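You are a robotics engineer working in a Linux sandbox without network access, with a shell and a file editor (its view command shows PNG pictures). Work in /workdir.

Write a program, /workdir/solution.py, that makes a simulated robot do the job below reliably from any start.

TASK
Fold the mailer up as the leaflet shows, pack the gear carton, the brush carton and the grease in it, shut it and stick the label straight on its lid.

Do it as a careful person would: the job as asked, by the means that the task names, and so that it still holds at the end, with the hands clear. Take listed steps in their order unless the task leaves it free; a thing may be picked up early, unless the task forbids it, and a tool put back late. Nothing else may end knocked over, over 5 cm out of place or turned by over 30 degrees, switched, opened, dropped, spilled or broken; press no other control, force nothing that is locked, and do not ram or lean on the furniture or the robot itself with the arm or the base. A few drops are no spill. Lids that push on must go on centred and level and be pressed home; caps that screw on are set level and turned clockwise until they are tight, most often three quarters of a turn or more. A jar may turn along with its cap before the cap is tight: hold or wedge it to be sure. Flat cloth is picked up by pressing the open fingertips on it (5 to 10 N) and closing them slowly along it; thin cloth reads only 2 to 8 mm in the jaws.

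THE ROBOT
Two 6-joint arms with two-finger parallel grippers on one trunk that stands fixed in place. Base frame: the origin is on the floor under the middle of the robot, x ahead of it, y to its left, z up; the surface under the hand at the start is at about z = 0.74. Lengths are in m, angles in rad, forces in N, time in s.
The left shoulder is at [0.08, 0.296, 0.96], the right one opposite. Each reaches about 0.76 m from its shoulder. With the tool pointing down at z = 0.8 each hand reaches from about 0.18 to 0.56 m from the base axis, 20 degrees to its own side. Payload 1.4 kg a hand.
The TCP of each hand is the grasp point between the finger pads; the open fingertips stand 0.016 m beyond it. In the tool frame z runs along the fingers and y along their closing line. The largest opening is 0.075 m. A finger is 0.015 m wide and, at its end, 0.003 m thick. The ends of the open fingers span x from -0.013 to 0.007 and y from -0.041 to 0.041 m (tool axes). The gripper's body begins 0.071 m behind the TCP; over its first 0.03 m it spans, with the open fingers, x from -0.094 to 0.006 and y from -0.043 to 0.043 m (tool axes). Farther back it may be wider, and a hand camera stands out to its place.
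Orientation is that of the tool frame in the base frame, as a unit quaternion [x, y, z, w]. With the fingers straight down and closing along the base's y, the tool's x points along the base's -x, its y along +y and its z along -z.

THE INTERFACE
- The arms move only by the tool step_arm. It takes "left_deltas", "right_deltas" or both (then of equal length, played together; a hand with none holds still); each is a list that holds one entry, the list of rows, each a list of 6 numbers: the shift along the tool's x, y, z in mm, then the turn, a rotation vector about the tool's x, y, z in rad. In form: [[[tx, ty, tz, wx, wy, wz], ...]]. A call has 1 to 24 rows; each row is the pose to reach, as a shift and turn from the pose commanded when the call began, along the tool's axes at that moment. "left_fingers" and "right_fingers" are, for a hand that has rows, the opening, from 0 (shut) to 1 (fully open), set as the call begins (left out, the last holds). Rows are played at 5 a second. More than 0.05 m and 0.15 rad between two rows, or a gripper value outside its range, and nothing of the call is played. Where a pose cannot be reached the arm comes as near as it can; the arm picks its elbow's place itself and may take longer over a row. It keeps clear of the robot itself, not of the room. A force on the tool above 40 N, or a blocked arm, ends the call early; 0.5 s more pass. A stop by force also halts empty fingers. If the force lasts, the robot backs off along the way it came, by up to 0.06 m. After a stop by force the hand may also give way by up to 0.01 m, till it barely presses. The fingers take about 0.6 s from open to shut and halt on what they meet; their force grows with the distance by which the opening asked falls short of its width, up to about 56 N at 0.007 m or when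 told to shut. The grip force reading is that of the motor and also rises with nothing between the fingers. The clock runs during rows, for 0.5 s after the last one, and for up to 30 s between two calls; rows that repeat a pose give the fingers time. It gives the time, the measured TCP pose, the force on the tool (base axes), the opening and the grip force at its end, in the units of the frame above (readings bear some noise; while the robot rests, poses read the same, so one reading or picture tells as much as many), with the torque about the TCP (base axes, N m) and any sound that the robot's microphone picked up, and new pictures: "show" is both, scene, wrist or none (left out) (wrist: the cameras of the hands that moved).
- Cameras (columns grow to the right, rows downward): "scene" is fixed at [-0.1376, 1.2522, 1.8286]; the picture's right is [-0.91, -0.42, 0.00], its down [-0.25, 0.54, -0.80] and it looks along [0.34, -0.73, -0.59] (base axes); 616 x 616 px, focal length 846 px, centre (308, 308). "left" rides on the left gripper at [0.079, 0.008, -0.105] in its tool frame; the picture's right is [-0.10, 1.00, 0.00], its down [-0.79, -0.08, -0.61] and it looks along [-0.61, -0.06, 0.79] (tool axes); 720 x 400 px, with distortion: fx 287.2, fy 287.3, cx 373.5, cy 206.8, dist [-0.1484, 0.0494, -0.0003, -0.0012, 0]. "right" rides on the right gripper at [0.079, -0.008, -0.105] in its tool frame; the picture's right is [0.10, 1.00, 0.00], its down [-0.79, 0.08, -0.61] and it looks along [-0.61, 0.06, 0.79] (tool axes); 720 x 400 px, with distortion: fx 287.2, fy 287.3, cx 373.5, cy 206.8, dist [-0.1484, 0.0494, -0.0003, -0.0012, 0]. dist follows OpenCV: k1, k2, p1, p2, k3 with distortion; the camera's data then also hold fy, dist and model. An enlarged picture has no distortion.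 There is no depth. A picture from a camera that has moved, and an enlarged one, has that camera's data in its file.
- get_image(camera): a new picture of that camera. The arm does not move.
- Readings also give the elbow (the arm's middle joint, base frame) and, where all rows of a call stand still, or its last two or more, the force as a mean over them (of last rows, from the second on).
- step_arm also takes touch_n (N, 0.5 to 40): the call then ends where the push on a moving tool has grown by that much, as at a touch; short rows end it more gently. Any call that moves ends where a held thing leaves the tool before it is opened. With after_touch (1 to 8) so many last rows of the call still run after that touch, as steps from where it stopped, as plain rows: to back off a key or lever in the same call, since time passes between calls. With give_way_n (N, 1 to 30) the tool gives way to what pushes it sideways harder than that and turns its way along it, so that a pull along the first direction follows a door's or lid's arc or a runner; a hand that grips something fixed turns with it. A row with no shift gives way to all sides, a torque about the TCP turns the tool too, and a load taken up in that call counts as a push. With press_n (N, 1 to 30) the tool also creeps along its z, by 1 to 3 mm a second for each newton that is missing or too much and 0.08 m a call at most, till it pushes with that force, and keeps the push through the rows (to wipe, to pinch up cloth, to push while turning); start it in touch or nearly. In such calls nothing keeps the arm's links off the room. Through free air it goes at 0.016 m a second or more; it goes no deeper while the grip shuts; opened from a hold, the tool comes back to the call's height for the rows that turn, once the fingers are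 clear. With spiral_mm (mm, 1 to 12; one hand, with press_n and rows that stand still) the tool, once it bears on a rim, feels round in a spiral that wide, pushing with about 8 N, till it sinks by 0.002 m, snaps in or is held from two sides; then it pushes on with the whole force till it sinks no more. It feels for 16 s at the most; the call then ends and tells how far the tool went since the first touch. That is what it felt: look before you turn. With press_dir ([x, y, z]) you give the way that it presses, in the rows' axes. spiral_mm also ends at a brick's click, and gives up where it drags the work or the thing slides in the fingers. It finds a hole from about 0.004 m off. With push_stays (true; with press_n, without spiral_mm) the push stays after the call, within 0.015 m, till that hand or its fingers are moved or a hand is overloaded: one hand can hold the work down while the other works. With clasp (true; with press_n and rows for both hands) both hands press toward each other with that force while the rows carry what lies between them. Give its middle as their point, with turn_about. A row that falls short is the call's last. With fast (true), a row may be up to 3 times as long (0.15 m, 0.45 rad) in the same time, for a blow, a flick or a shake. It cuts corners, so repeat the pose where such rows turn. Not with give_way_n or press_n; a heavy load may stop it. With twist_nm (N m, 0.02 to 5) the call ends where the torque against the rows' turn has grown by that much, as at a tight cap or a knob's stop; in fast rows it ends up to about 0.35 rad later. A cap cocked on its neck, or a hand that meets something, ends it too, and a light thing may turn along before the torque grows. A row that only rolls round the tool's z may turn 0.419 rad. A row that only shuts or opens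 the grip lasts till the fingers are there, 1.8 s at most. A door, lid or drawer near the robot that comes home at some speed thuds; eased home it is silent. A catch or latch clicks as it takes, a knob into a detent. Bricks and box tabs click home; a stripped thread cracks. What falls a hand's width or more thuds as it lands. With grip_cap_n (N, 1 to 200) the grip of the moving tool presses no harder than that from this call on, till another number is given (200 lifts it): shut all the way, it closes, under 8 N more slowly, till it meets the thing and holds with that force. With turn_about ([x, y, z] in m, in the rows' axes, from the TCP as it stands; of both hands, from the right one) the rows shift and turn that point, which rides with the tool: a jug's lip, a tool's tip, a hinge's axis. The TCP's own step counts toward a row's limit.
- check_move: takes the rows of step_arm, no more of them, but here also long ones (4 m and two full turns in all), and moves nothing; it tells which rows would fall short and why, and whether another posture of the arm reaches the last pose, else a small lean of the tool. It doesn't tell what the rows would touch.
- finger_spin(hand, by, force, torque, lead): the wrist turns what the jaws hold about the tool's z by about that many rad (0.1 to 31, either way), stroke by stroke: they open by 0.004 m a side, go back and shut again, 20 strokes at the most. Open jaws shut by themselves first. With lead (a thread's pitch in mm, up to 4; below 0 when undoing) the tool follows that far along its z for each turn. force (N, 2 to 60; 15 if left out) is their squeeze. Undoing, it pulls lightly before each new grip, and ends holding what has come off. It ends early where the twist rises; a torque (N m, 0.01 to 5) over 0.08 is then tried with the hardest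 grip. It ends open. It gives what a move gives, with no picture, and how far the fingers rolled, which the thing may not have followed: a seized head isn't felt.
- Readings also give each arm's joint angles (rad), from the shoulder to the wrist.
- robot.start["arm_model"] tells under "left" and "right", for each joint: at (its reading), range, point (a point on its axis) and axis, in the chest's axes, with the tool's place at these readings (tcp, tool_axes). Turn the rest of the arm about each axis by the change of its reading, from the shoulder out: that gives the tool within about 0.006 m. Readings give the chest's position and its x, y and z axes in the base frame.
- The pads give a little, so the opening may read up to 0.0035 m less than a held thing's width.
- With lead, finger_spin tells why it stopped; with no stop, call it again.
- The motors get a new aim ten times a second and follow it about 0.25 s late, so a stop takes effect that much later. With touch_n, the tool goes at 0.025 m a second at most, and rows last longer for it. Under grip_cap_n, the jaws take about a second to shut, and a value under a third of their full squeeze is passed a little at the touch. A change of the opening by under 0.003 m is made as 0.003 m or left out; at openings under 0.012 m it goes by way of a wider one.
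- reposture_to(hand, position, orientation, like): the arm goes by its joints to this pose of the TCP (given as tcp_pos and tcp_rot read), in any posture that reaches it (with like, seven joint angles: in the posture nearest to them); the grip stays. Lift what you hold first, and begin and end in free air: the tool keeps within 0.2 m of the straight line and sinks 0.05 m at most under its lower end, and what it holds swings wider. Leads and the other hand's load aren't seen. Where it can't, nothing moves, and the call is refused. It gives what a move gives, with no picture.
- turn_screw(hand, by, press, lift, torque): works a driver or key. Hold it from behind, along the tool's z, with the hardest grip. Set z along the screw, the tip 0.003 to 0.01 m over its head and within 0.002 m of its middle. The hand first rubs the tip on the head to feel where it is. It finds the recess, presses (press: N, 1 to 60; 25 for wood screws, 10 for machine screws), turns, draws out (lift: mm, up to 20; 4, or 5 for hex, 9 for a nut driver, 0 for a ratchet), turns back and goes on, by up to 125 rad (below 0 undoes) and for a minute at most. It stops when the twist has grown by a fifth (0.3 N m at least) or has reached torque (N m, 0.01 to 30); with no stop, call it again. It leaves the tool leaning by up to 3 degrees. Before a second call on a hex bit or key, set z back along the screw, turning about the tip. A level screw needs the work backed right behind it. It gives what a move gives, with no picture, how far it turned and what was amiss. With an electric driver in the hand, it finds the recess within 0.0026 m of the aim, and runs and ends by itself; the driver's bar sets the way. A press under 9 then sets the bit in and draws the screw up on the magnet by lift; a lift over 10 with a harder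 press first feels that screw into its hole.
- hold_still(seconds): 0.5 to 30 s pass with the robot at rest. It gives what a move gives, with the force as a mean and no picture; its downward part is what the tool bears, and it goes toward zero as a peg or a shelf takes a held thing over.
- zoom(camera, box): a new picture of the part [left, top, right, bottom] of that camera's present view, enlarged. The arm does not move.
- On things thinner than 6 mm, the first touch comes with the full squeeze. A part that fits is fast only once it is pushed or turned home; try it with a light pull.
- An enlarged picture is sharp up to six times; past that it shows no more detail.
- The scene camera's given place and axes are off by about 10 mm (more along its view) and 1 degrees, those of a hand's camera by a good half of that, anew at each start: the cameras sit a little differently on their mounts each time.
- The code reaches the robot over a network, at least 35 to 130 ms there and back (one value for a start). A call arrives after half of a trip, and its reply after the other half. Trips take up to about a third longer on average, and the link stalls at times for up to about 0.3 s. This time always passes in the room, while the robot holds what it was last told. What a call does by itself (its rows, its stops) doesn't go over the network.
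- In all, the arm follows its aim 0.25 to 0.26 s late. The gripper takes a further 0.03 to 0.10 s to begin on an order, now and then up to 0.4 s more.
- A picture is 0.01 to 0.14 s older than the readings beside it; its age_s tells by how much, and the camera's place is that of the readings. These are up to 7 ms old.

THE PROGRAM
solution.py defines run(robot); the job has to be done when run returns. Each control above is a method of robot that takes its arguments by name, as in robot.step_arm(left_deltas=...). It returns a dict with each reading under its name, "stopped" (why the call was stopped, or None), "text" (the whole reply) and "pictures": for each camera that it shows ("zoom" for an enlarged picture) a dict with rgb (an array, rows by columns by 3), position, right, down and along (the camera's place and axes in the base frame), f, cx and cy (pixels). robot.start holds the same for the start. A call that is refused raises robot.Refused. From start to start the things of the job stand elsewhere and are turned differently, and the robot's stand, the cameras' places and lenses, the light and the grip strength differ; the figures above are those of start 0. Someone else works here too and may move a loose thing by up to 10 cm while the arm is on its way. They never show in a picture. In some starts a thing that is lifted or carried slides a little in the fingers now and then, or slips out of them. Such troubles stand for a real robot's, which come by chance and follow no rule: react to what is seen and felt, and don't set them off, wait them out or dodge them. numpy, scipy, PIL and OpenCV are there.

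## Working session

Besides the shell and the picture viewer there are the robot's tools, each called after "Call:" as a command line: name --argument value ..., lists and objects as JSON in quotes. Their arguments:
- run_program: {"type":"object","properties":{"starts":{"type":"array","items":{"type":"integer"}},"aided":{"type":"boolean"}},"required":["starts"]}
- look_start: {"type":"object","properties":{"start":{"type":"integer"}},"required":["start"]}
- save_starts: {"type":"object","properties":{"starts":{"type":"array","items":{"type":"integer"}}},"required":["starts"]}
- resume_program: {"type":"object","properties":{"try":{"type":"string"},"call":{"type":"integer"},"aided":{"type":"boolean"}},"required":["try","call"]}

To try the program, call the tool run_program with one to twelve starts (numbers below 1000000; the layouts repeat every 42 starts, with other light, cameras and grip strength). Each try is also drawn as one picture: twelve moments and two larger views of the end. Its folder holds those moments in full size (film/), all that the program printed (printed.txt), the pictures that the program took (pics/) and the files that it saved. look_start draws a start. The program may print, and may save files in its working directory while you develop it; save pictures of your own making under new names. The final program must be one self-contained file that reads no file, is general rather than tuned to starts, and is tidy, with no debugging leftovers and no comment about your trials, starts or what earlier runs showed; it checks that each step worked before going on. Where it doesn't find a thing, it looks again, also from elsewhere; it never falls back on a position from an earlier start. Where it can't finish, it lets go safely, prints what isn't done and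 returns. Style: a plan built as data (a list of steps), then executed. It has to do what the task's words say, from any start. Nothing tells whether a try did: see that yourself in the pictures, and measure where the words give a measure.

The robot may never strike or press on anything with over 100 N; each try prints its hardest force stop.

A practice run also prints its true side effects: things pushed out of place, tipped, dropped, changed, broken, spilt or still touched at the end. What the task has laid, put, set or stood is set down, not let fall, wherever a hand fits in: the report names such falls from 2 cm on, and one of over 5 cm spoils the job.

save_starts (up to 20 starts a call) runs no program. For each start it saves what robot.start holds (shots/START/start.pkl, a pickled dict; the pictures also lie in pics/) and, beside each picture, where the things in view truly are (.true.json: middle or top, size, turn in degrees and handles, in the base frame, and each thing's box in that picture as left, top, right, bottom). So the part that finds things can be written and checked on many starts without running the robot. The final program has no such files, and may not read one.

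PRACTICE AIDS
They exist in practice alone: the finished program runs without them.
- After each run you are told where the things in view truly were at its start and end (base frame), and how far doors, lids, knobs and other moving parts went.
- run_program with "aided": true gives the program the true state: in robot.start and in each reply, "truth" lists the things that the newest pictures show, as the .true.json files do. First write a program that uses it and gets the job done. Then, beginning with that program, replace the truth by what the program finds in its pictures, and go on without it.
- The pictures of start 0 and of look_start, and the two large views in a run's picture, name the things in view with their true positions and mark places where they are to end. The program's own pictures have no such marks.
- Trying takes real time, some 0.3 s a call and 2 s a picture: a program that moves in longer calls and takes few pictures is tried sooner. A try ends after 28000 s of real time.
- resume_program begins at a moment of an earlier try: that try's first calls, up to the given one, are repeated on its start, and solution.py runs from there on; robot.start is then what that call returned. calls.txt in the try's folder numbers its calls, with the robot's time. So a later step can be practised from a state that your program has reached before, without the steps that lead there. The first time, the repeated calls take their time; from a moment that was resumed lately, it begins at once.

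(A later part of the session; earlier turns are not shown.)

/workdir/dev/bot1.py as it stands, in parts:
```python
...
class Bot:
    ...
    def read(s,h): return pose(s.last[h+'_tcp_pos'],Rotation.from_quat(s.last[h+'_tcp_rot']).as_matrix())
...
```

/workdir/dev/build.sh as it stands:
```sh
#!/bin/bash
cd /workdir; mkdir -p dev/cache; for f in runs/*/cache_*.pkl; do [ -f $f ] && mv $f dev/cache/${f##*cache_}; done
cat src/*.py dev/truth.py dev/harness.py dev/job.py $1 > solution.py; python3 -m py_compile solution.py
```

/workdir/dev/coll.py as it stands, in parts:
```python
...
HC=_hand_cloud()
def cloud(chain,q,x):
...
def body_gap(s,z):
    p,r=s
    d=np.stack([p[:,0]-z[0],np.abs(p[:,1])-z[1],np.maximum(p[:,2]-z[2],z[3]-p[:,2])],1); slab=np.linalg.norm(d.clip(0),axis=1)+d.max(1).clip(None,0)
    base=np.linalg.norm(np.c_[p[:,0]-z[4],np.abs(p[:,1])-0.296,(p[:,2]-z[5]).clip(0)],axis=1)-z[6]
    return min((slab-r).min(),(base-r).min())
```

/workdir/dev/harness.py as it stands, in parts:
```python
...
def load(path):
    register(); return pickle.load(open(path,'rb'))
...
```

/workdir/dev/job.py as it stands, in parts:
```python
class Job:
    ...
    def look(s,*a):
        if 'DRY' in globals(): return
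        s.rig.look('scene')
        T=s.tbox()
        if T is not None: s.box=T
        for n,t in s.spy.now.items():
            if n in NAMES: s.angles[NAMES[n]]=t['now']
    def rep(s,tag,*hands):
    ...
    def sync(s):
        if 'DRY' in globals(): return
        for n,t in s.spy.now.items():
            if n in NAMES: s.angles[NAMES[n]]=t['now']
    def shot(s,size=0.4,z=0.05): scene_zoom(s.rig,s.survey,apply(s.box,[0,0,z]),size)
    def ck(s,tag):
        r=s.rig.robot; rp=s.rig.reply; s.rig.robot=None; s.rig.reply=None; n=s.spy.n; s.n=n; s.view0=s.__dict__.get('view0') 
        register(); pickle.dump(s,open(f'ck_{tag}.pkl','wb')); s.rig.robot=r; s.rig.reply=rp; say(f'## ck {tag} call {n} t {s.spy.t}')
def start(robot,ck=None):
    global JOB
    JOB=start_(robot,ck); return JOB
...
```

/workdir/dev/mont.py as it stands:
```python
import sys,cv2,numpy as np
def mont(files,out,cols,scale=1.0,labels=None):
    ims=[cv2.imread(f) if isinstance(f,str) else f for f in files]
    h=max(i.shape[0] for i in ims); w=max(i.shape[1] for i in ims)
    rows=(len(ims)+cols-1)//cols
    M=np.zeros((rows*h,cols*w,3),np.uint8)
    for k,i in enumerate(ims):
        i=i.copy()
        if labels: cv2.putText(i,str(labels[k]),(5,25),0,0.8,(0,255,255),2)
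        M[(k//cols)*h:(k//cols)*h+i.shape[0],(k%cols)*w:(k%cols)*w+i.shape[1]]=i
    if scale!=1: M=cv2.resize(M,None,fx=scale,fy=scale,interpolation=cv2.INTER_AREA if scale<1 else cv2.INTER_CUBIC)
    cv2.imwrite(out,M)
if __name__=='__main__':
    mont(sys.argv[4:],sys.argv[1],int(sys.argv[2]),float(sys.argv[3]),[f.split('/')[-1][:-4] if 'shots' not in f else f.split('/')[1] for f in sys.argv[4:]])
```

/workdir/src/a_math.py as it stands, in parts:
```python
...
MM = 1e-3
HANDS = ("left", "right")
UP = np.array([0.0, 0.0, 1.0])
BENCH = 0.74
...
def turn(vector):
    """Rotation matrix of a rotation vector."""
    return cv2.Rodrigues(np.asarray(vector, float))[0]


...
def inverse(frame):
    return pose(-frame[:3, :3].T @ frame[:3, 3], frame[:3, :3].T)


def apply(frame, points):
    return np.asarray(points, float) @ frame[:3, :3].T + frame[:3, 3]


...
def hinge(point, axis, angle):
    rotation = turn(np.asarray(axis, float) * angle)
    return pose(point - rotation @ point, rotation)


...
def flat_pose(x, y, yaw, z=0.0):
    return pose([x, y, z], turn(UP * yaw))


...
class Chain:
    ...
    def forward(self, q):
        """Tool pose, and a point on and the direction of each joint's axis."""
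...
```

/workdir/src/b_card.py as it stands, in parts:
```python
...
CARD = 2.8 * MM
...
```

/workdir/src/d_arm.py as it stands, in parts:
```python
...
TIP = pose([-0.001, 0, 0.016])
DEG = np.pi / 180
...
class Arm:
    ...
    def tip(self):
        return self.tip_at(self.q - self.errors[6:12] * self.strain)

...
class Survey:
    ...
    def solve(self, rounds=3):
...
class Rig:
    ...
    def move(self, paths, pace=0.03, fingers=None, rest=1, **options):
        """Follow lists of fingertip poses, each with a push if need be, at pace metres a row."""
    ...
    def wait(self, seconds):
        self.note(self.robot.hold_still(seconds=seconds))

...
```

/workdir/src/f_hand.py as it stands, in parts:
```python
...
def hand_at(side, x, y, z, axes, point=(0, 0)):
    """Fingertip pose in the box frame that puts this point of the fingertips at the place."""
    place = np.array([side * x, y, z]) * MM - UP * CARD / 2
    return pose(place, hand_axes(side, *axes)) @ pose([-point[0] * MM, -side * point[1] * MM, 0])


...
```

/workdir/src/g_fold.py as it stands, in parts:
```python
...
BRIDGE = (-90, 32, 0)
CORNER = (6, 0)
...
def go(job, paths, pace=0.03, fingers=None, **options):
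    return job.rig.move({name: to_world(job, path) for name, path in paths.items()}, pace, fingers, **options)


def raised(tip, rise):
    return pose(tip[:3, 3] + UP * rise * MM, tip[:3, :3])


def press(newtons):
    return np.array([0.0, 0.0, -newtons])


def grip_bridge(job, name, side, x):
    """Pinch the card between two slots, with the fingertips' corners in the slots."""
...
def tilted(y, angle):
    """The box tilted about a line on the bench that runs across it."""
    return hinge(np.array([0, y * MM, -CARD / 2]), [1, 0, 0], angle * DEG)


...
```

View /workdir/start0/pics/000_scene.png

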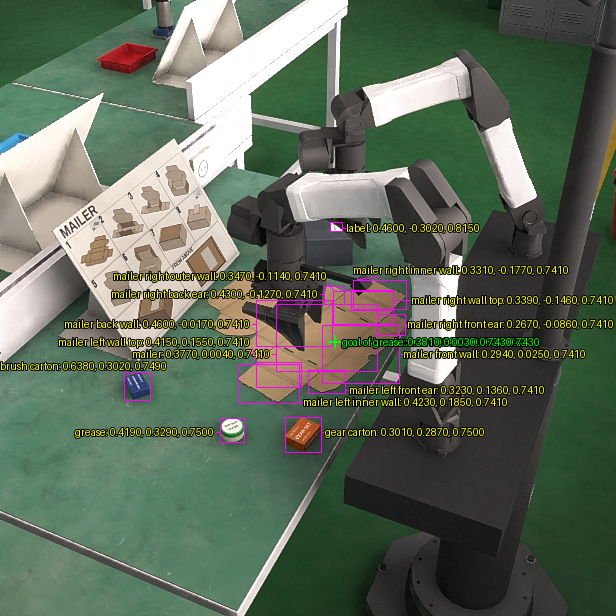

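```bash
cd /workdir && python3 -c "
import json
for c in ['scene']:
    for t in json.load(open(f'shots/25/pics/000_{c}.true.json'))['things']: print({k:v for k,v in t.items() if k not in('box',)})
" | cut -c1-330; ls v | head -50; ls runs
```

```text
{'name': 'mailer', 'centre': [0.378, 0.029, 0.741], 'size': [0.186, 0.113, 0.003], 'yaw': -98.0, 'tilt': 0, 'foot_top_z': [0.74, 0.743]}
{'name': 'gear carton', 'centre': [0.332, 0.429, 0.75], 'size': [0.056, 0.04, 0.02], 'yaw': 99.0, 'tilt': 0, 'foot_top_z': [0.74, 0.76]}
{'name': 'mailer inside', 'top': [0.382, 0.028, 0.743], 'size': [0.142, 0.086], 'yaw': -98.0}
{'name': 'brush carton', 'centre': [0.478, 0.304, 0.749], 'size': [0.05, 0.034, 0.018], 'yaw': 145.0, 'tilt': 0, 'foot_top_z': [0.74, 0.758]}
{'name': 'grease', 'centre': [0.57, 0.261, 0.75], 'size': [0.042, 0.042, 0.02], 'yaw': 3.0, 'tilt': 0, 'foot_top_z': [0.74, 0.76]}
{'name': 'label', 'centre': [0.486, -0.283, 0.815], 'size': [0.056, 0.08, 0.0], 'yaw': -114.0, 'tilt': 0, 'foot_top_z': [0.815, 0.816]}
{'name': 'label feeder', 'centre': [0.525, -0.3, 0.777], 'size': [0.12, 0.118, 0.075], 'yaw': -114.0, 'tilt': 0, 'foot_top_z': [0.74, 0.815]}
{'name': 'mailer right inner wall', 'centre': [0.351, -0.156, 0.741], 'handles': [[0.348, -0.176, 0.741]], 'moves': 'turns', 'axis': [-0.99, 0.14, 0.0], 'pivot': [0.356, -0.127, 0.741], 'now': 0.0, 'shut_open': [90.0, 0.0]}
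{'name': 'mailer right wall top', 'centre': [0.356, -0.124, 0.741], 'moves': 'turns', 'axis': [-0.99, 0.14, 0.0], 'pivot': [0.356, -0.121, 0.741], 'now': 0.0, 'shut_open': [90.0, 0.0]}
{'name': 'mailer right outer wall', 'centre': [0.361, -0.092, 0.741], 'moves': 'turns', 'axis': [-0.99, 0.14, 0.0], 'pivot': [0.365, -0.063, 0.741], 'now': -0.0, 'shut_open': [90.0, 0.0]}
{'name': 'mailer right front ear', 'centre': [0.278, -0.072, 0.741], 'handles': [[0.28, -0.092, 0.741]], 'moves': 'turns', 'axis': [-0.99, 0.14, 0.0], 'pivot': [0.28, -0.047, 0.741], 'now': -0.0, 'shut_open': [90.0, 0.0]}
{'name': 'mailer right back ear', 'centre': [0.445, -0.097, 0.741], 'handles': [[0.438, -0.116, 0.741]], 'moves': 'turns', 'axis': [-0.99, 0.14, 0.0], 'pivot': [0.451, -0.072, 0.741], 'now': 0.0, 'shut_open': [90.0, 0.0]}
{'name': 'mailer left inner wall', 'centre': [0.405, 0.214, 0.741], 'handles': [[0.408, 0.234, 0.741]], 'moves': 'turns', 'axis': [0.99, -0.14, 0.0], 'pivot': [0.401, 0.185, 0.741], 'now': 0.0, 'shut_open': [90.0, 0.0]}
{'name': 'mailer right lid wing', 'centre': [0.532, -0.098, 0.741], 'handles': [[0.541, -0.119, 0.741]], 'moves': 'turns', 'axis': [-0.99, 0.14, 0.0], 'pivot': [0.533, -0.076, 0.741], 'now': 0.0, 'shut_open': [90.0, 0.0]}
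f10.png
f41.png
m1.png
m2.png
rect_raw.png
004_start14
005_start33
006_start7
007_start7
008_start10
008_start25
008_start41
009_start41
010_start41
011_start41
012_start41
013_start41
014_start41
015_start41
016_start41
017_start41
018_start41
019_start41
020_start10
020_start41
021_start25
022_start25
023_start25
024_start25
025_start25
026_start25
027_start25
028_start25
```

```bash
cd /workdir && cat dev/lay.py dev/t8.py dev/lib.py; python3 - <<'E'
import pickle,numpy as np
for s in (0,1,2,25):
    st=pickle.load(open(f'/workdir/shots/{s}/start.pkl','rb')); print(st['chest position'])
m=st['arm_model']['right']
for k in m: print(k,np.round(m[k],3).tolist())
E
```

```text
exec(open('/workdir/dev/lib.py').read())
ims=[]
for s in range(42):
    th=true_things(s); m=th['mailer']; f=th.get('label feeder')
    print(s,np.round(m['centre'][:2],2),int(wrap(m['yaw']+90,360)),end=' | ' if s%4<3 else '\n')
    st=pickle.load(open(f'shots/{s}/start.pkl','rb')); v=View(st['pictures']['scene'])
    rgb,seen=top_view(v,v.frame,BENCH,(0.0,-0.6),(300,230),0.004)
    im=np.ascontiguousarray(rgb.astype(np.uint8).transpose(1,0,2)[::-1,::-1,::-1])
    P=lambda p:(int(299-(p[1]+0.6)/0.004),int(229-p[0]/0.004))
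    B=true_box(th)
    for p in apply(B,RIM_POINTS): cv2.circle(im,P(p),0,(255,0,255))
    for n in('label feeder','gear carton','brush carton','grease'):
        if n in th:
            t=th[n]; T=flat_pose(*t['centre'][:2],t['yaw']*DEG); c=np.array([[1,1,0],[1,-1,0],[-1,-1,0],[-1,1,0]])*np.array(t['size'])/2
            cv2.polylines(im,[np.array([P(p) for p in apply(T,c)])],True,(0,255,255))
    ims.append(im)
mont(ims,'v/m1.png',7,0.9,list(range(42)))
exec(open('/workdir/dev/lib.py').read()); exec(open('/workdir/dev/coll.py').read()); CX,CZ=pickle.load(open('/workdir/dev/coll3.pkl','rb'))
st=pickle.load(open('shots/25/start.pkl','rb')); arms={h:Arm(h,st) for h in HANDS}
class J: angles={}
def marg(h,B,path):
    a=arms[h]; q=np.array([0.3*a.side,0.3,1.3,1.0,1.57,0]); m=9; g=9
    for t,_ in waypoints(path):
        q,mm=a.joints_for(B@t,q); m=min(m,mm)
        if mm<0: return -9
        g=min(g,body_gap(cloud(a.chain,q,CX),CZ))
    return min(m*100,g*1000)
s=-1
g=hand_at(s,-85,0,0,BRIDGE,CORNER)
for name,H in (('back30',[raised(g,60),g]+[tilted(56.5,-a)@g for a in (15,30)]),('front50',[raised(g,60),g]+[tilted(-56.5,a)@g for a in (25,50)])):
    print(name,' yaw -10..50')
    for x in (0.28,0.32,0.36,0.40,0.44):
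        print(x,'  |  '.join(' '.join(f"{marg('right',B,H):3.0f}" for B in (flat_pose(x,y,(w-90)*DEG,0.7414) for w in range(-10,60,10))) for y in (-0.1,0,0.08)))
import os; os.environ['OMP_NUM_THREADS']='1'; os.environ['OPENBLAS_NUM_THREADS']='1'
import json,pickle,glob,sys
sys.path.insert(0,'/workdir/dev')
from mont import mont
for f in sorted(glob.glob('/workdir/src/*.py')): exec(compile(open(f).read(),f,'exec'))
exec(open('/workdir/dev/truth.py').read())
[0.0, 0.0002, 0.9601]
[-0.0, 0.0, 0.9599]
[0.0001, -0.0, 0.96]
[-0.0, -0.0001, 0.96]
at [-0.354, 0.106, 0.0, 1.814, 1.214, 1.585, -0.347]
range [[-2.583, 3.019], [-1.536, 2.059], [0.0, 0.0], [0.035, 3.054], [-1.536, 1.536], [0.035, 3.107], [-2.059, 2.059]]
point [[0.06, -0.3, -0.041], [0.079, -0.307, 0.0], [0.079, -0.307, 0.0], [0.105, -0.317, 0.262], [0.34, -0.404, 0.235], [0.378, -0.418, 0.162], [0.341, -0.404, 0.126]]
axis [[0.0, 0.0, 1.0], [0.347, 0.938, 0.0], [0.0, 0.0, 0.0], [0.347, 0.938, 0.0], [0.347, 0.938, 0.0], [-0.938, 0.347, -0.008], [0.002, -0.016, -1.0]]Traceback (most recent call last):
  File "<stdin>", line 5, in <module>
    return _wrapfunc(a, 'round', decimals=decimals, out=out)
    return _wrapit(obj, method, *args, **kwds)
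    result = getattr(arr, method)(*args, **kwds)
numpy._core._exceptions._UFuncOutputCastingError: Cannot cast ufunc 'multiply' output from dtype('float64') to dtype('bool') with casting rule 'same_kind'
```

```bash
cd /workdir && python3 dev/lay.py
```

```text
0 [0.38 0.  ] -14 | 1 [ 0.37 -0.05] -31 | 2 [ 0.35 -0.14] -34 | 3 [ 0.41 -0.04] 177
4 [0.42 0.02] 18 | 5 [0.38 0.05] -15 | 6 [ 0.34 -0.04] 4 | 7 [ 0.42 -0.14] 100
8 [0.34 0.01] -39 | 9 [0.49 0.01] 101 | 10 [0.42 0.02] 7 | 11 [ 0.45 -0.03] 11
12 [0.4  0.02] 18 | 13 [0.4  0.14] -81 | 14 [0.25 0.01] -13 | 15 [0.43 0.07] 158
16 [0.44 0.13] -19 | 17 [0.44 0.03] 16 | 18 [0.4  0.13] 11 | 19 [0.48 0.03] -132
20 [ 0.27 -0.02] -24 | 21 [0.38 0.03] -24 | 22 [0.36 0.02] -22 | 23 [ 0.27 -0.09] -30
24 [ 0.38 -0.08] 3 | 25 [0.38 0.03] -8 | 26 [0.42 0.04] -3 | 27 [0.48 0.05] -55
28 [0.45 0.05] -36 | 29 [ 0.31 -0.15] -20 | 30 [0.4  0.01] -34 | 31 [0.31 0.02] -10
32 [ 0.3  -0.02] -18 | 33 [ 0.39 -0.06] 3 | 34 [0.48 0.19] -9 | 35 [0.35 0.11] -4
36 [0.32 0.07] 6 | 37 [0.38 0.03] -10 | 38 [ 0.46 -0.06] -33 | 39 [0.46 0.16] -80
40 [0.37 0.05] -20 | 41 [0.4  0.02] -5 | 
```

View /workdir/v/m1.png

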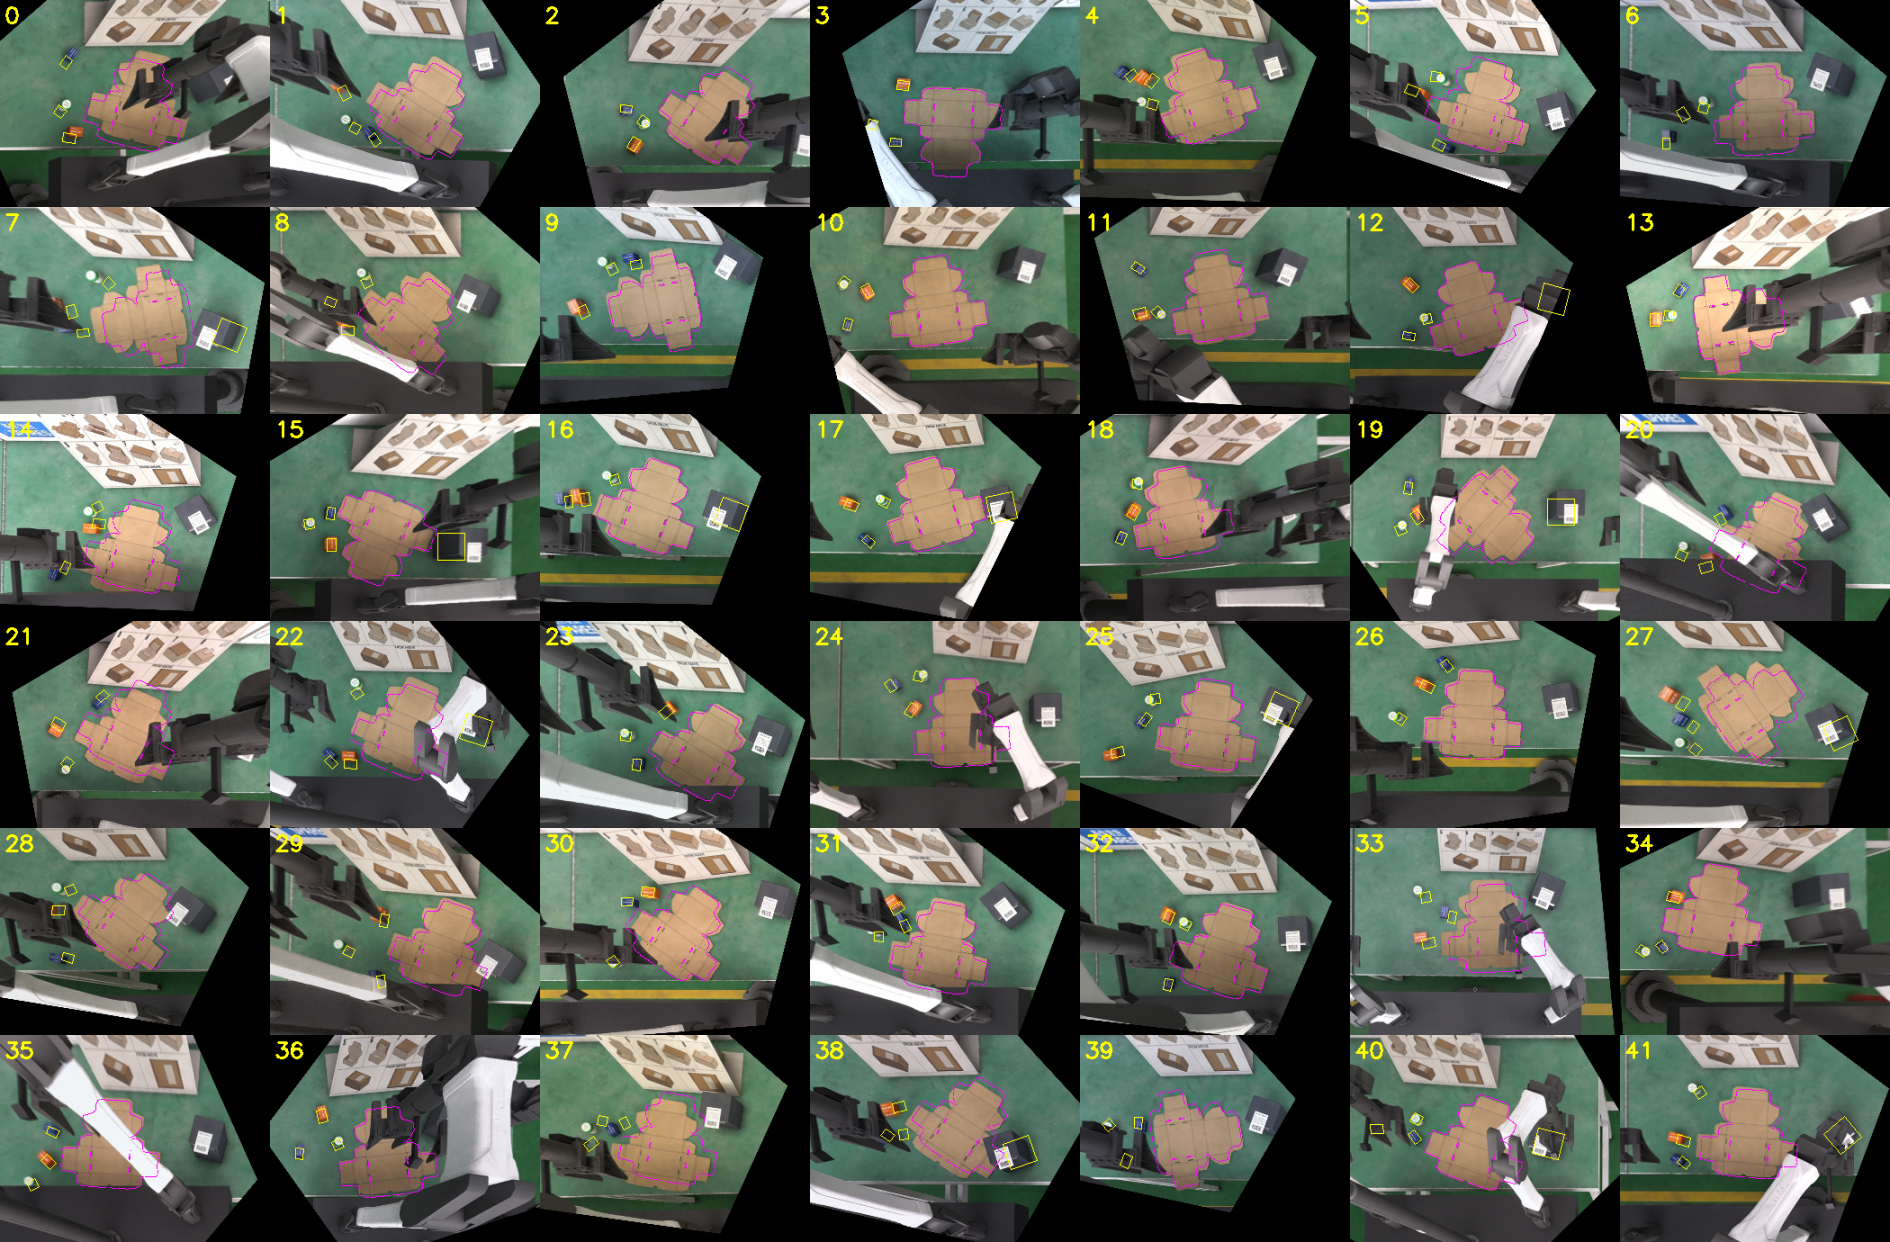

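```bash
cd /workdir && cat > dev/kin.py <<'E'
exec(open('/workdir/dev/lib.py').read()); exec(open('/workdir/dev/coll.py').read()); CX,CZ=pickle.load(open('/workdir/dev/coll3.pkl','rb'))
st=pickle.load(open('/workdir/shots/25/start.pkl','rb')); arms={h:Arm(h,st) for h in HANDS}
def ik(ch,T):
    """closed form seed, wrist point"""
    S=ch.point[0]; 
    best=(None,-9)
    w=apply(T,[-0.044,0,-0.2]); j1=np.arctan2(w[1]-S[1],w[0]-S[0])
    q=np.array([j1,0.4,1.4,1.0,1.57,0.0])
    R=turn(UP*-j1)@T[:3,:3]; z=R[:,2]
    q[4]=1.571+np.arcsin(np.clip(z[1],-1,1))*SG
    for j6 in (0,1.4,-1.4):
        q[5]=j6; qq,m=ch.solve(T,q)
        if m>best[1] and m!=-1: best=(qq,m)
        if m>0: break
    return best
ch=arms['right'].chain; q=np.array([0,0.4,1.4,1.0,1.57+.3,0]); SG=np.sign(ch.forward(q)[0][1,2])
def clear(h,tip):
    a=arms[h]; q,m=ik(a.chain,tip@inverse(TIP))
    if q is None: return None,-99,None
    c=cloud(a.chain,q,CX); n=len(HC)
    bench=min((c[0][n:,2]-c[1][n:]).min(),c[0][n-129:n,2].min())-BENCH
    return q,min(m*100,body_gap(c,CZ)*1000,bench*1000+15),c
def boxpose(x,y,yaw): return flat_pose(x,y,(yaw-90)*DEG,BENCH+CARD/2)
def wall_pinch(x,face,pitch,theta,r=37):
    """tip pose in box frame pinching the front wall; face=+1 faces +X"""
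    up=hand_at(1,x,-56.5,r+1.4,(-90*face,pitch,0))
    return hinge(np.array([0,-56.5*MM,0]),[-1,0,0],(theta-90)*DEG)@up
E
cat > dev/t10.py <<'E'
exec(open('/workdir/dev/kin.py').read())
print('yaw      ',' '.join(f'{w:4d}' for w in range(-180,180,20)))
for pos in ((0.38,0.0),(0.38,0.1),(0.38,-0.1)):
  for face,pitch in((1,25),(-1,25)):
    print(pos,face,pitch)
    for th in (30,90,155):
        print(f'  th {th:3d} ',' '.join(f"{max(-9,clear('right',boxpose(*pos,w)@wall_pinch(-30*face,face,pitch,th))[1]):4.0f}" for w in range(-180,180,20)))
E
time python3 dev/t10.py
```

```text
yaw       -180 -160 -140 -120 -100  -80  -60  -40  -20    0   20   40   60   80  100  120  140  160
(0.38, 0.0) 1 25
  th  30    -9   -9   -9   -9   -9   -9   -9   -9   -9   -9   -9   -9   -9   -9    6   34   31   -9
  th  90    93   66   36   -1   -9   -9   -9   -9   -9   -9   -9    2    2    2    3   34   84  104
  th 155    -9   -9   -9   -7   -9   -9   -9   -9   -9   -9   -9   -9   -9   -9   -9   19   -9   -9
(0.38, 0.0) -1 25
  th  30    -9   -9   -9   -9   -9   -9   -9   -0   -5   -9   -9   -9   -9   -9   -9   -9   -9   -9
  th  90    -9   -9   26   34    3    2    2    2   38   71   76   36   -5   -9   -9   -9   -9   -9
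  th 155    -9   -9   -9   -9   -9   -9   23   23   -8   -9   -9   -9   -9   -9   -9   -9   -9   -9
(0.38, 0.1) 1 25
  th  30    -9   -9   -9   -9   -9   -9   -9   -9   -9   -9   -9   -7   -9   -9   -9   34   34   -9
  th  90    80   44   -9   -9   -9   -9   -9   -9   -9   -9   -9    2    2    2    3   34   84  104
  th 155    -9   -9   -9   13   -9   -9   -9   -9   -9   -9   -9   -9   -9   -9   -9   -9   -6   -9
(0.38, 0.1) -1 25
  th  30    -9   -9   -9   -9   -9   -9   -9   -7   -7   -9   -9   -9   -7   -9   -9   -9   -9   -9
  th  90    -9   -9   -9   -9    3    2    2    2   38   71   76   57   15   -9   -9   -9   -9   -9
  th 155    -9   -9   -9   -9   -9   -9   23   23   -9   -9   -9   -9   -9   -9   -9   -9   -9   -9
(0.38, -0.1) 1 25
  th  30    -9   -9   -9   -9   -9   -9   -9   -9   -9   -9   -9   -9   -9   -9   34   34   -5   -9
  th  90    86   52   19   -9   -9   -9   -9   -9   -9   -9    1    2    2    2    3   34   84  104
  th 155    -9   -9   -9   -9   -9   -9   -9   -9   -9   -9   -9   -9   -9   -9   23   14   -9   -9
(0.38, -0.1) -1 25
  th  30    -9   -9   -9   -9   -9   -9    7   -1   -4   -9   -9   -9   -9   -9   -9   -9   -9   -9
  th  90    -9   13   45   34    3    2    2    2   38   71   53    9   -9   -9   -9   -9   -9   -9
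  th 155    -9   -9   -9   -9   -9   -9   23   23   -9   -9   -9   -9   -9   -9   -9   -9   -9   -9
real	0m4.417s
user	0m4.380s
sys	0m0.036s
```

```bash
cd /workdir && ls runs/014_start41; for d in runs/01[0-9]_start41 runs/020_start41 runs/02[1-8]*; do echo "== $d: $(cat $d/log.txt 2>/dev/null | grep -v '>>' | cut -c1-14 | awk '{print $1}' | uniq | tr '\n' ' ' | cut -c1-200)"; done
```

```text
calls.txt
film
film.png
log.txt
pics
printed.txt
solution.py
spy.pkl
== runs/010_start41: blank arrive settle 10 8 6 4 2 0 -2 -4 -6 -8 -10 [-49.99 arrive 8 6 4 2 0 -2 -4 -6 [ -122 -120 -118 -116 -114 -112 -110 -108 -107 -105 [ 45 70 90 110 130 
== runs/011_start41: [-30.77 
== runs/012_start41: [-30.68 arrive -107 -105 -104 -102 30 50 70 90 110 130 150  [225.16 [213. 200 198 196 
== runs/013_start41: [-40.13 [222.62 [210.02 200 198 196 30 50 70 90 110 130 
== runs/014_start41: [-39.83 [222.74 [209.26 190 189 187 184 180 175 170 30 50 70 90 110 130 
== runs/015_start41: [-70.08 arrive [ 10 20 30 45 front=1.1 60 80 100 120 140 160 180 215 front=1.0 front=0.9 
== runs/016_start41: press drag relook hold arrive push 10 20 30 45 off 60 released 80 released 100 released 120 released 140 released 160 released 180 released 215 released  
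== runs/017_start41: --- press tip drag tip up --- press tip drag tip up --- press drag up --- press tip drag tip up --- press tip drag tip up 
== runs/018_start41: hold arrive push 10 20 30 45 off 60 released 80 released 100 released 120 released 140 released 160 released 180 released 215 released rbe=5.6 
== runs/019_start41: hold arrive push 15 30 45 60 70 off 80 released 100 released 120 released 140 released 160 released 180 released 215 released rbe=103.2 
== runs/020_start41: 
== runs/021_start25: hold arrive push moment 5 moment 10 moment 15 moment 20 moment 30 moment 40 moment 50 moment 60 moment off moment 70 moment 90 moment 110 moment 130 moment released dwell moment 115 moment 100 moment 
== runs/022_start25: hold (25, (0, (10, 
== runs/023_start25: probe in shut 
== runs/024_start25: on slide in shut free drag turn lift 
== runs/025_start25: bridge pinched moved ## dived level back ## 
== runs/026_start25: every left right 
== runs/027_start25: bridge pinched moved ## dived level back 
== runs/028_start25: bridge pinched moved ## [ dived level back ## moved [ dived 
```

```bash
cd /workdir && for r in 012 016 021; do echo "=== $r"; sed -n '/^def run/,$p' runs/${r}_start*/solution.py | cut -c1-220 | head -28; cut -c1-130 runs/${r}_start*/log.txt | head -24; done
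```

```text
=== 012
def run(robot):
    spy,rig,survey=begin(robot); B=survey.blank(); yaw=np.degrees(heading(B))+90
    L,R=rig.arms['left'],rig.arms['right']
    def at(x,y,z,facing,lean=0,towards=0): return pose(apply(B,np.array([x,y,z])*MM-[0,0,CARD/2]),tool_axes(facing+yaw,lean,towards+yaw))
    def loc(a): return apply(inverse(B),a.tip[:3,3])*1e3+[0,0,1.4]
    hold=lambda z: at(-30,20,z,-90,20,-90)
    rig.move({'left':[hold(80),hold(12)]},fingers={'left':0.05})
    rig.move({'left':hold(-25)},0.006); say(loc(L),L.force)
    tip=lambda y,z: at(50,y,z,90,27,0)
    rig.move({'right':[tip(-130,80),tip(-130,-9)]},fingers={'right':0}); say('arrive',loc(R))
    for y,z in ((-107,-8),(-105,0),(-104,6),(-102,12)):
        rig.move({'right':tip(y,z)},0.004); say(y,z,loc(R),R.force,spy.angles())
    scene_zoom(rig,survey,apply(B,[0.03,-0.08,0.02]),0.25)
    arc=lambda a,r=44: tip(-56.5-r*np.cos(a*DEG)-3*np.sin(a*DEG),r*np.sin(a*DEG)-3*np.cos(a*DEG)+1.4)
    last=25
    for top in (30,50,70,90,110,130,150):
        rig.move({'right':[arc(a) for a in np.arange(last,top+1,10)]+[arc(top)]},0.008); a=spy.angles(); f=R.force; p=loc(R)
        last=max(10,top-70)
        rig.move({'right':[arc(a) for a in np.arange(top,last-1,-10)]},0.01); b=spy.angles()
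        rig.note(spy.hold_still(seconds=2)); say(top,p,f,a,'| released',b,'| later',spy.angles())
    rig.move({'right':[arc(a) for a in np.arange(last,19,-10)]},0.01); say(spy.angles())
    rig.note(spy.hold_still(seconds=10)); say(spy.angles())
    scene_zoom(rig,survey,apply(B,[0.03,-0.08,0.02]),0.25)
    # edge lift of the right inner wall
    t2=lambda x,z: at(x,0,z,0,30,90)
    rig.move({'right':[tip(-130,100),t2(225,60),t2(225,10)]}); rig.move({'right':t2(225,-5)},0.004); say(loc(R),R.force)
    rig.look('right')
    rig.move({'right':t2(200,-3)},0.005); say(loc(R),R.force,spy.angles())
[-30.68  21.59   2.97] [-5.9  4.7 12.7]
arrive [  48.86 -131.15   -8.8 ]
-107 -8 [  49.71 -111.57   -8.42] [-1.7 -1.1  1.3] 
-105 0 [  49.68 -111.67   -5.12] [-2.9  1.6 -3.1] front=3
-104 6 [  50.47 -111.46   -0.79] [-2.9 -2.9 -1.5] front=6
-102 12 [  52.22 -110.81    2.82] [ 0.1  1.3 -3.1] front=6
30 [ 50.16 -99.53  17.4 ] [-1.7 -2.3  0.2]  | released  | later 
50 [ 51.16 -89.33  29.93] [ 0.1 -0.6 -0.8]  | released  | later 
70 [ 51.49 -75.3   39.05] [-0.2  0.1 -0.8]  | released  | later 
90 [ 50.08 -59.28  45.37] [-0.4 -0.7  0.7]  | released  | later 
110 [ 49.7  -44.64  45.15] [-1.  -0.6  1.1]  | released  | later 
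130 [ 49.84 -30.56  37.54] [0.  0.4 0.2]  | released  | later 
150 [ 49.32 -20.88  28.27] [-0.9 -1.   0.7]  | released  | later 


[225.16   0.54  -0.35] [-1.8  0.6  1.5]
[213.     2.49  -0.36] [ 0.  -6.3  5.2] 
200 3 [213.09   2.48  -0.06] [-0.1 -5.6  0.5] 
200 8 [206.64   0.38   3.95] [ 1.9 -0.8 -0.5] 
200 14 [202.99   0.54  10.14] [ 0.7 -0.7 -0.8] 
198 22 [201.26  -0.99  18.06] [ 0.4 -0.4 -1.6] 
196 32 [198.53  -0.7   27.94] [ 0.2 -0.2 -1.7] 
=== 016
def run(robot):
    X=Lab(robot); spy,rig,L,R,at=X.spy,X.rig,X.L,X.R,X.at
    hold=lambda z,dy=0: at(-25,35+dy,z,-90,35)
    rig.move({'left':[hold(80),hold(12)]},fingers={'left':0.06})
    rig.move({'left':hold(-15)},0.006); X.rep('press',L)
    rig.move({'left':hold(-15,35)},0.006); X.rep('drag',L)
    rig.move({'left':[hold(10,30),hold(110,0)]},0.015); X.B=X.B@pose([0,0.025,0]); X.relook('left')
    rig.move({'left':[hold(12)]}); rig.move({'left':hold(-32)},0.006); X.rep('hold',L)
    W=30
    tip=lambda y,z,roll=-15: at(25,y,z,90,25,roll,W/2)
    rig.move({'right':[tip(-125,80),tip(-125,10)]},fingers={'right':W*MM}); rig.move({'right':tip(-122,-5)},0.005); X.rep('arrive',R,W/2)
    arc=lambda a,r,roll=-15: tip(-56.5-r*np.cos(a*DEG),r*np.sin(a*DEG)-3,roll)
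    rig.move({'right':arc(0,32)},0.005); X.rep('push',R,W/2)
    for a in (10,20,30,45):
        rig.move({'right':tip(-56.5-35*np.cos(a*DEG),55*np.sin(a*DEG))},0.004); X.rep(a,R,W/2)
    rig.look('right')
    rig.move({'right':[arc(35,50),arc(15,70)]},0.01,fingers={'right':W*MM}); X.rep('off',R,W/2)
    rig.move({'right':[arc(8,70)]},0.01,fingers={'right':0}); W=0
    last=8
    for top in (60,80,100,120,140,160,180,215):
        A=lambda a: arc(a,44,-15 if a<100 else -5)
        rig.move({'right':[A(a) for a in np.arange(last,top+1,10)]+[A(top)]},0.012); X.rep(top,R)
        if top in (100,215): rig.note(spy.hold_still(seconds=5))
        last=max(10,top*0.4-20)
        rig.move({'right':[A(a) for a in np.arange(top,last-1,-10)]},0.015); b=spy.angles()
        rig.note(spy.hold_still(seconds=2)); say('   released',b,'| later',spy.angles())
    for k in range(3): rig.note(spy.hold_still(seconds=10)); say(spy.angles())
    rig.look('right')
press [-25.9  36.1   5.3] F [-3.3 -6.7  9.5]  | box [ 1.3 -5.3 -0. ]
drag [-22.8  49.7   8. ] F [-3.6 -7.6 12.4]  | box [ 1.3 -4.9 -0. ]
relook True [-0.1 -4.1  0.1]
hold [-24.1  36.7   4.5] F [-5.7 -9.3 16.7]  | box [-0.2 -4.   0.1]
arrive [  23.4 -121.4   -3.3] F [-0.7 -0.3  1.6]  | box [-0.1 -4.   0.1]
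push [  24.4 -109.3   -2. ] F [ 1.5 -6.9  6. ]  | box [-0.1 -4.   0.1]
10 [  25.1 -109.     2.1] F [-3.2 -1.9 -4.6] front=1.8 | box [ 0.4 -3.6  0.2]
20 [ 31.1 -99.5   9.7] F [ 0.2 -0.6 -2.3] front=0.8 | box [ 1.8 -1.5  1. ]
30 [ 24.5 -90.4  24. ] F [-0.2 -0.8 -0.7] front=0.8 | box [ 1.9 -1.5  1. ]
45 [ 25.2 -83.5  36.1] F [-0.7  0.5 -0.7] front=0.8 | box [ 1.9 -1.5  1. ]
off [  24.4 -123.2   16.9] F [-0.2  0.4  1.3] front=0.8 | box [ 1.9 -1.4  1. ]
60 [ 26.2 -78.7  33.2] F [-0.  -0.7 -1.1]  | box [ 2.  -1.4  1. ]
   released  | later 
80 [ 24.9 -64.6  39.5] F [ 0.8 -1.1  0.1]  | box [ 2.  -1.3  1. ]
   released  | later 
100 [ 24.7 -49.4  41.4] F [ 1.1 -1.7  0.8]  | box [ 2.1 -1.1  1. ]
   released  | later 
120 [ 24.2 -35.4  36.7] F [ 0.7 -0.5 -0.2]  | box [ 2.7 -0.6  0.9]
   released  | later 
140 [ 24.6 -28.7  28.6] F [ 2.1 -4.8  2. ]  | box [ 2.8 -0.5  1. ]
   released  | later 
160 [ 22.5 -27.1  28.1] F [  8.4 -10.    8.8]  | box [ 2.9 -0.4  1. ]
   released  | later 
180 [ 20.6 -27.   26.8] F [ 12.7 -14.   17.4]  | box [2.9 0.  0.9]
=== 021
def run(robot):
    X=Lab(robot); spy,rig,L,R,at,F=X.spy,X.rig,X.L,X.R,X.at,X.F
    hold=lambda z: at(-45,45,z,-90,35)
    rig.move({'left':[hold(80),hold(10)]},fingers={'left':0.07})
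    rig.move({'left':[hold(3),(hold(3),F(0,0,-18))]},0.006); X.rep('hold',L)
    W=20
    tip=lambda y,z,roll=-15: at(25,y,z,90,25,roll,W/2)
    rig.move({'right':[tip(-125,80),tip(-125,10)]},fingers={'right':W*MM}); rig.move({'right':[tip(-121,1),(tip(-121,1),F(0,0,-1.5))]},0.005); X.rep('arrive',R,W/2)
    arc=lambda a,r,roll=-15,h=0: tip(-56.5-r*np.cos(a*DEG)-h*np.sin(a*DEG),1.4+r*np.sin(a*DEG)-h*np.cos(a*DEG),roll)
    f=lambda a,n,t: F(0,n*np.cos(a*DEG)+t*np.sin(a*DEG),-n*np.sin(a*DEG)+t*np.cos(a*DEG))
    def rep(tag):
        X.rep(tag,R,W/2); a=spy.now.get('mailer front wall',{'now':0})['now']; p=X.loc(R,W/2)-[0,-56.5,1.4]; g=X.B[:3,:3].T@R.force
        say('      moment',round(p[2]*g[1]-p[1]*g[2]))
    rig.move({'right':[(arc(0,56,h=0.4),F(0,0,-1)),(arc(0,56,h=0.4),f(0,6,0))]},0.003); rep('push')
    for a in (5,10,15,20,30,40,50,60):
        rig.move({'right':(arc(a,56,h=0.4),f(a,6,min(2,a/5)))},0.003); rep(a)
    rig.move({'right':[arc(60,57),arc(45,58),arc(10,64)]},0.006); rep('off')
    rig.move({'right':[arc(10,64)]},0.01,fingers={'right':0}); W=0
    A=lambda a,t=0: (arc(a,47,-15 if a<100 else -5,3),f(a,0,t))
    rig.move({'right':[arc(12,57),arc(30,52),arc(50,52),A(70,2)]},0.006); rep(70)
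    for a in (90,110,130): rig.move({'right':[A(a-10,2),A(a,2)]},0.008); rep(a)
    for dwell in (0,3,10,30,30):
        if dwell: rig.move({'right':[A(a,1) for a in range(60,130,10)]+[A(130,2)]},0.012); rig.wait(dwell); rep(f'dwell {dwell}')
        if dwell==3:
            for a in (115,100,85): rig.move({'right':A(a,(a-70)/30)},0.008); rep(a)
        rig.move({'right':[A(a) for a in range(130 if dwell!=3 else 80,49,-10)]},0.012); say('   released',spy.angles())
    # reverse
    rig.move({'right':[arc(50,75),arc(80,80),arc(110,75,0),arc(115,50,0)]},0.015); rep('behind')
hold [-45.4  44.    4.2] F [  0.1   0.  -18.6]  | box [ 4.5 -1.2 -0.3]
arrive [  26.1 -121.3    1.8] F [-0.7  0.7 -3.1]  | box [ 4.5 -1.4 -0.4]
push [  20.8 -112.9    3.5] F [ 0.1  6.5 -1. ]  | box [ 4.4 -1.3 -0.3]
      moment -41
5 [ 17.9 -79.8  21.2] F [-0.6  1.7 -1. ]  | box [ 4.3 -1.3 -0.4]
      moment 10
10 [ 14.2 -74.   29.4] F [-0.   0.5 -0. ]  | box [ 4.3 -1.3 -0.4]
      moment 14
15 [ 13.7 -73.7  33.2] F [0.6 0.  0.5]  | box [ 4.3 -1.3 -0.4]
      moment 10
20 [ 17.6 -72.7  35.4] F [0.2 0.1 0.3]  | box [ 4.3 -1.3 -0.4]
      moment 8
30 [ 21.5 -71.4  41.6] F [-0.2  0.5 -0.7]  | box [ 4.3 -1.3 -0.4]
      moment 11
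40 [ 26.4 -69.4  44.7] F [ 0.2 -0.1  0.1]  | box [ 4.3 -1.3 -0.4]
      moment -4
50 [ 29.8 -66.5  46.7] F [ 0.  -0.1  0.1]  | box [ 4.3 -1.3 -0.4]
      moment -3
60 [ 31.5 -63.9  48.8] F [-0.1  0.3 -0.6]  | box [ 4.3 -1.3 -0.4]
      moment 11
off [  26.5 -119.6   12.3] F [0.  0.  0.1]  | box [ 4.4 -1.3 -0.3]
      moment 8
70 [ 23.3 -65.1  49.3] F [0.2 0.1 0.9]  | box [ 4.3 -1.3 -0.4]
      moment 11
```

```bash
cd /workdir && cat > dev/t10.py <<'E'
exec(open('/workdir/dev/kin.py').read())
def why(h,tip):
    a=arms[h]; q,m=ik(a.chain,tip@inverse(TIP))
    if q is None: return -99,'x'
    c=cloud(a.chain,q,CX); n=len(HC)
    bench=min((c[0][n:,2]-c[1][n:]).min(),c[0][n-129:n,2].min())-BENCH
    mm=np.minimum(q-a.chain.low,a.chain.high-q)
    return min((m*100,str(mm.argmin()+1)),(body_gap(c,CZ)*1000,'p'),(bench*1000+15,'b'))
s=-1
W=range(-60,70,20)
print('yaw        ',' '.join(f'{w:4d}' for w in W))
for name,poses in (('front45',lambda g:[g,tilted(-56.5,45)@g]),('back30',lambda g:[g,tilted(56.5,-30)@g])):
  for X in (-86,86):
    g=hand_at(s,X,0,0,BRIDGE,CORNER); print(name,X)
    for x in (0.32,0.38,0.44):
        print(x,'  |  '.join(' '.join("%3.0f%s"%min(why('right',boxpose(x,y,w)@t) for t in poses(g)) for w in W) for y in (-0.1,0,0.1)))
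E
time python3 dev/t10.py
```

```text
yaw          -60  -40  -20    0   20   40   60
front45 -86
0.32 -20p -15p -46p -40p -43p -356 -906  |   -7p  -1p  -2p -31p -18p  196 -396  |   -6p  -1p  -2p  -0p   3p  35p  -06
0.38   1p  -2p -49p -43p  18p -356 -906  |    1p  -1p  -1p   6p  34p  116 -476  |    1p   0p  -2p   6p  35p  396 -99x
0.44  17p  11p  -1p  16p  216 -356 -99x  |   18p  11p  26p  32p  51p   46 -99x  |   18p  12p  27p  32p  42p -99x -99x
front45 86
0.32  35p   3p  -2p   0p -15p -41p -106  |   35p   4p  -2p  -1p  -1p  -1p  -1p  |  -99x   5p  -2p  -1p  -1p  -1p  -1p
0.38  53b  53b  25p   6p   4p   2p -296  |   53b  53b  26p   6p   4p   2p   8p  |  -99x  53b  27p   6p   4p   2p   8p
0.44  53b  53b  40p  31p  38p  296 -416  |   53b  53b  50p  33p  33p  44p   16  |  -99x -99x -99x -99x -99x -99x -99x
back30 -86
0.32 -20p -15p  31p  484  164 -124 -414  |    3p  10p  31p  53b  164 -99x -99x  |    3p  10p  31p  53b   14 -99x -99x
0.38  15p  41p  53b  284 -134 -99x -99x  |   15p  43p  53b  384 -99x -99x -99x  |   15p  43p  53b  394 -99x -99x -99x
0.44  46p  53b  524  -14 -99x -99x -99x  |   46p  53b  53b   14 -99x -99x -99x  |   46p  53b  53b -99x -99x -99x -99x
back30 86
0.32  53b  53b  53b  53b  27p   1p   1p  |   53b  53b  53b  53b  254 -104 -264  |   53b  53b  53b -99x -99x -99x -99x
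0.38  53b  53b  53b  404  104  -84 -134  |   53b  53b  53b  204 -99x -99x -99x  |   53b  53b -99x -99x -99x -99x -99x
0.44  53b  53b  454 -99x -99x -99x -99x  |   53b  53b -99x -99x -99x -99x -99x  |  -99x -99x -99x -99x -99x -99x -99x
real	0m3.354s
user	0m3.226s
sys	0m0.048s
```

```bash
cd /workdir && cp dev/e1.py dev/e1_old.py && cat > dev/e1.py <<'E'

def boxpose(x,y,yaw): return flat_pose(x,y,(yaw-90)*DEG,BENCH+CARD/2)
def carry(job,A,W,rise=6):
    job.rig.move({A:[raised(job.box@job.grip,rise),raised(W@job.grip,rise),W@job.grip]},0.012); job.box=W; job.rep('moved',A)
def tilt(job,A,y,top,dwell=2):
    P=lambda a:(raised(tilted(y,a)@job.grip,1),press(min(2,abs(a)/8)))
    sg=np.sign(top); last=0
    for a in (20*sg,40*sg,top):
        go(job,{A:[P(b) for b in np.linspace(last,a,4)[1:]]},0.012); last=a; job.rep(f'tilt {a}',A)
    job.rig.wait(dwell); job.shot()
    go(job,{A:[raised(tilted(y,b)@job.grip,1) for b in np.linspace(top,0,8)[1:]]},0.015); job.rep('level',A); job.sync()
def run(robot):
    job=start(robot); rig=job.rig; A='left'
    grip_bridge(job,A,1,86)
    carry(job,A,boxpose(0.40,-0.02,45)); job.ck('moved')
    tilt(job,A,56.5,-62); tilt(job,A,-56.5,58)
    go(job,{A:job.grip},fingers={A:0.05},grip_cap_n=200,rest=2); go(job,{A:raised(job.grip,70)}); job.look(); job.rep('free'); job.ck('tilted'); job.shot()
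E
dev/build.sh dev/e1.py && python3 dev/dry.py 25
```

```text
bridge joint l=23 joint r=16 L:floor=-1 L:right outer=3
pinched L:floor=-1 L:right outer=3
moved L:floor=-1 L:right outer=2 L:back=-1 L:right back ear=-0 L:lid=7 L:right wing=5
## ck moved call 6 t 15.000000000000002
tilt -20 L:floor=0 L:right outer=4
tilt -40 
tilt -62 
level L:floor=-1 L:right outer=2
tilt 20 L:floor=1 L:right outer=4
tilt 40 
tilt 58 
level L:floor=-1 L:right outer=2
free L:floor=-1 L:right outer=2
## ck tilted call 20 t 35.199999999999996

dry ok: calls 16 pics 3 t 35
```

Call:
run_program --starts '[25]' --aided true

```text
start 25: the program ran to its end; ended at 44 s after 22 calls; force stops 0; side effects: none; picture: runs/029_start25/film.png
truly, at the start (base frame, m): mailer middle [0.378, 0.029, 0.741], turned -98.0 degrees; gear carton middle [0.332, 0.429, 0.75], turned 99.0 degrees; mailer inside top [0.382, 0.028, 0.743], turned -98.0 degrees; brush carton middle [0.478, 0.304, 0.749], turned 145.0 degrees; grease middle [0.57, 0.261, 0.75], turned 3.0 degrees; label middle [0.486, -0.283, 0.815], turned -114.0 degrees; label feeder middle [0.525, -0.3, 0.777], turned -114.0 degrees; mailer right inner wall middle [0.351, -0.156, 0.741], turned to 0.0 degrees (shut 90.0, open 0.0); mailer right wall top middle [0.356, -0.124, 0.741], turned to 0.0 degrees (shut 90.0, open 0.0); mailer right outer wall middle [0.361, -0.092, 0.741], turned to -0.0 degrees (shut 90.0, open 0.0); mailer right front ear middle [0.278, -0.072, 0.741], turned to -0.0 degrees (shut 90.0, open 0.0); mailer right back ear middle [0.445, -0.097, 0.741], turned to 0.0 degrees (shut 90.0, open 0.0); mailer left inner wall middle [0.405, 0.214, 0.741], turned to 0.0 degrees (shut 90.0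, open 0.0); mailer right lid wing middle [0.532, -0.098, 0.741], turned to 0.0 degrees (shut 90.0, open 0.0)
truly, at the end (base frame, m): mailer middle [0.396, -0.026, 0.741], turned -46.0 degrees; gear carton middle [0.332, 0.429, 0.75], turned 99.0 degrees; mailer inside top [0.399, -0.023, 0.743], turned -46.0 degrees; brush carton middle [0.478, 0.304, 0.749], turned 145.0 degrees; grease middle [0.57, 0.261, 0.75], turned 3.0 degrees; label middle [0.486, -0.283, 0.815], turned -114.0 degrees; mailer right outer wall middle [0.482, -0.113, 0.742], turned to 0.4 degrees (shut 90.0, open 0.0); mailer right wall top middle [0.504, -0.136, 0.742], turned to -0.0 degrees (shut 90.0, open 0.0); mailer right back ear middle [0.534, -0.051, 0.754], turned to 0.5 degrees (shut 90.0, open 0.0); mailer right front ear middle [0.418, -0.164, 0.754], turned to 0.3 degrees (shut 90.0, open 0.0); mailer right inner wall middle [0.527, -0.159, 0.742], turned to -0.0 degrees (shut 90.0, open 0.0); mailer back wall middle [0.455, 0.032, 0.754], turned to 26.1 degrees (shut 90.0, open 0.0); mailer front wall middle [0.337, -0.083, 0.754], turned to 26.8 degrees (shut 90.0, open 0.0); mailer right lid wing middle [0.581, 0.012, 0.792], turned to 0.5 degrees (shut 90.0, open 0.0); mailer lid middle [0.508, 0.085, 0.792], turned to 0.3 degrees (shut 90.0, open 0.0); mailer left outer wall middle [0.31, 0.062, 0.742], turned to 0.3 degrees (shut 90.0, open 0.0)
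truly, parts that move: mailer right inner wall turns from 90 (shut) to 0 (open) degrees: 0 at the start, 0 to 0 on the way, -0 at the end; mailer right wall top turns from 90 (shut) to 0 (open) degrees: 0 at the start, 0 to 0 on the way, -0 at the end; mailer right outer wall turns from 90 (shut) to 0 (open) degrees: -0 at the start, -0 to 0.5 on the way, 0.4 at the end; mailer right front ear turns from 90 (shut) to 0 (open) degrees: -0 at the start, -0 to 0.3 on the way, 0.3 at the end; mailer right back ear turns from 90 (shut) to 0 (open) degrees: 0 at the start, 0 to 0.6 on the way, 0.5 at the end; mailer left inner wall turns from 90 (shut) to 0 (open) degrees: 0 at the start, 0 to 0 on the way, 0 at the end; mailer right lid wing turns from 90 (shut) to 0 (open) degrees: 0 at the start, 0 to 0.5 on the way, 0.5 at the end; mailer left front ear turns from 90 (shut) to 0 (open) degrees: -0 at the start, -0 to -0 on the way, -0 at the end
```

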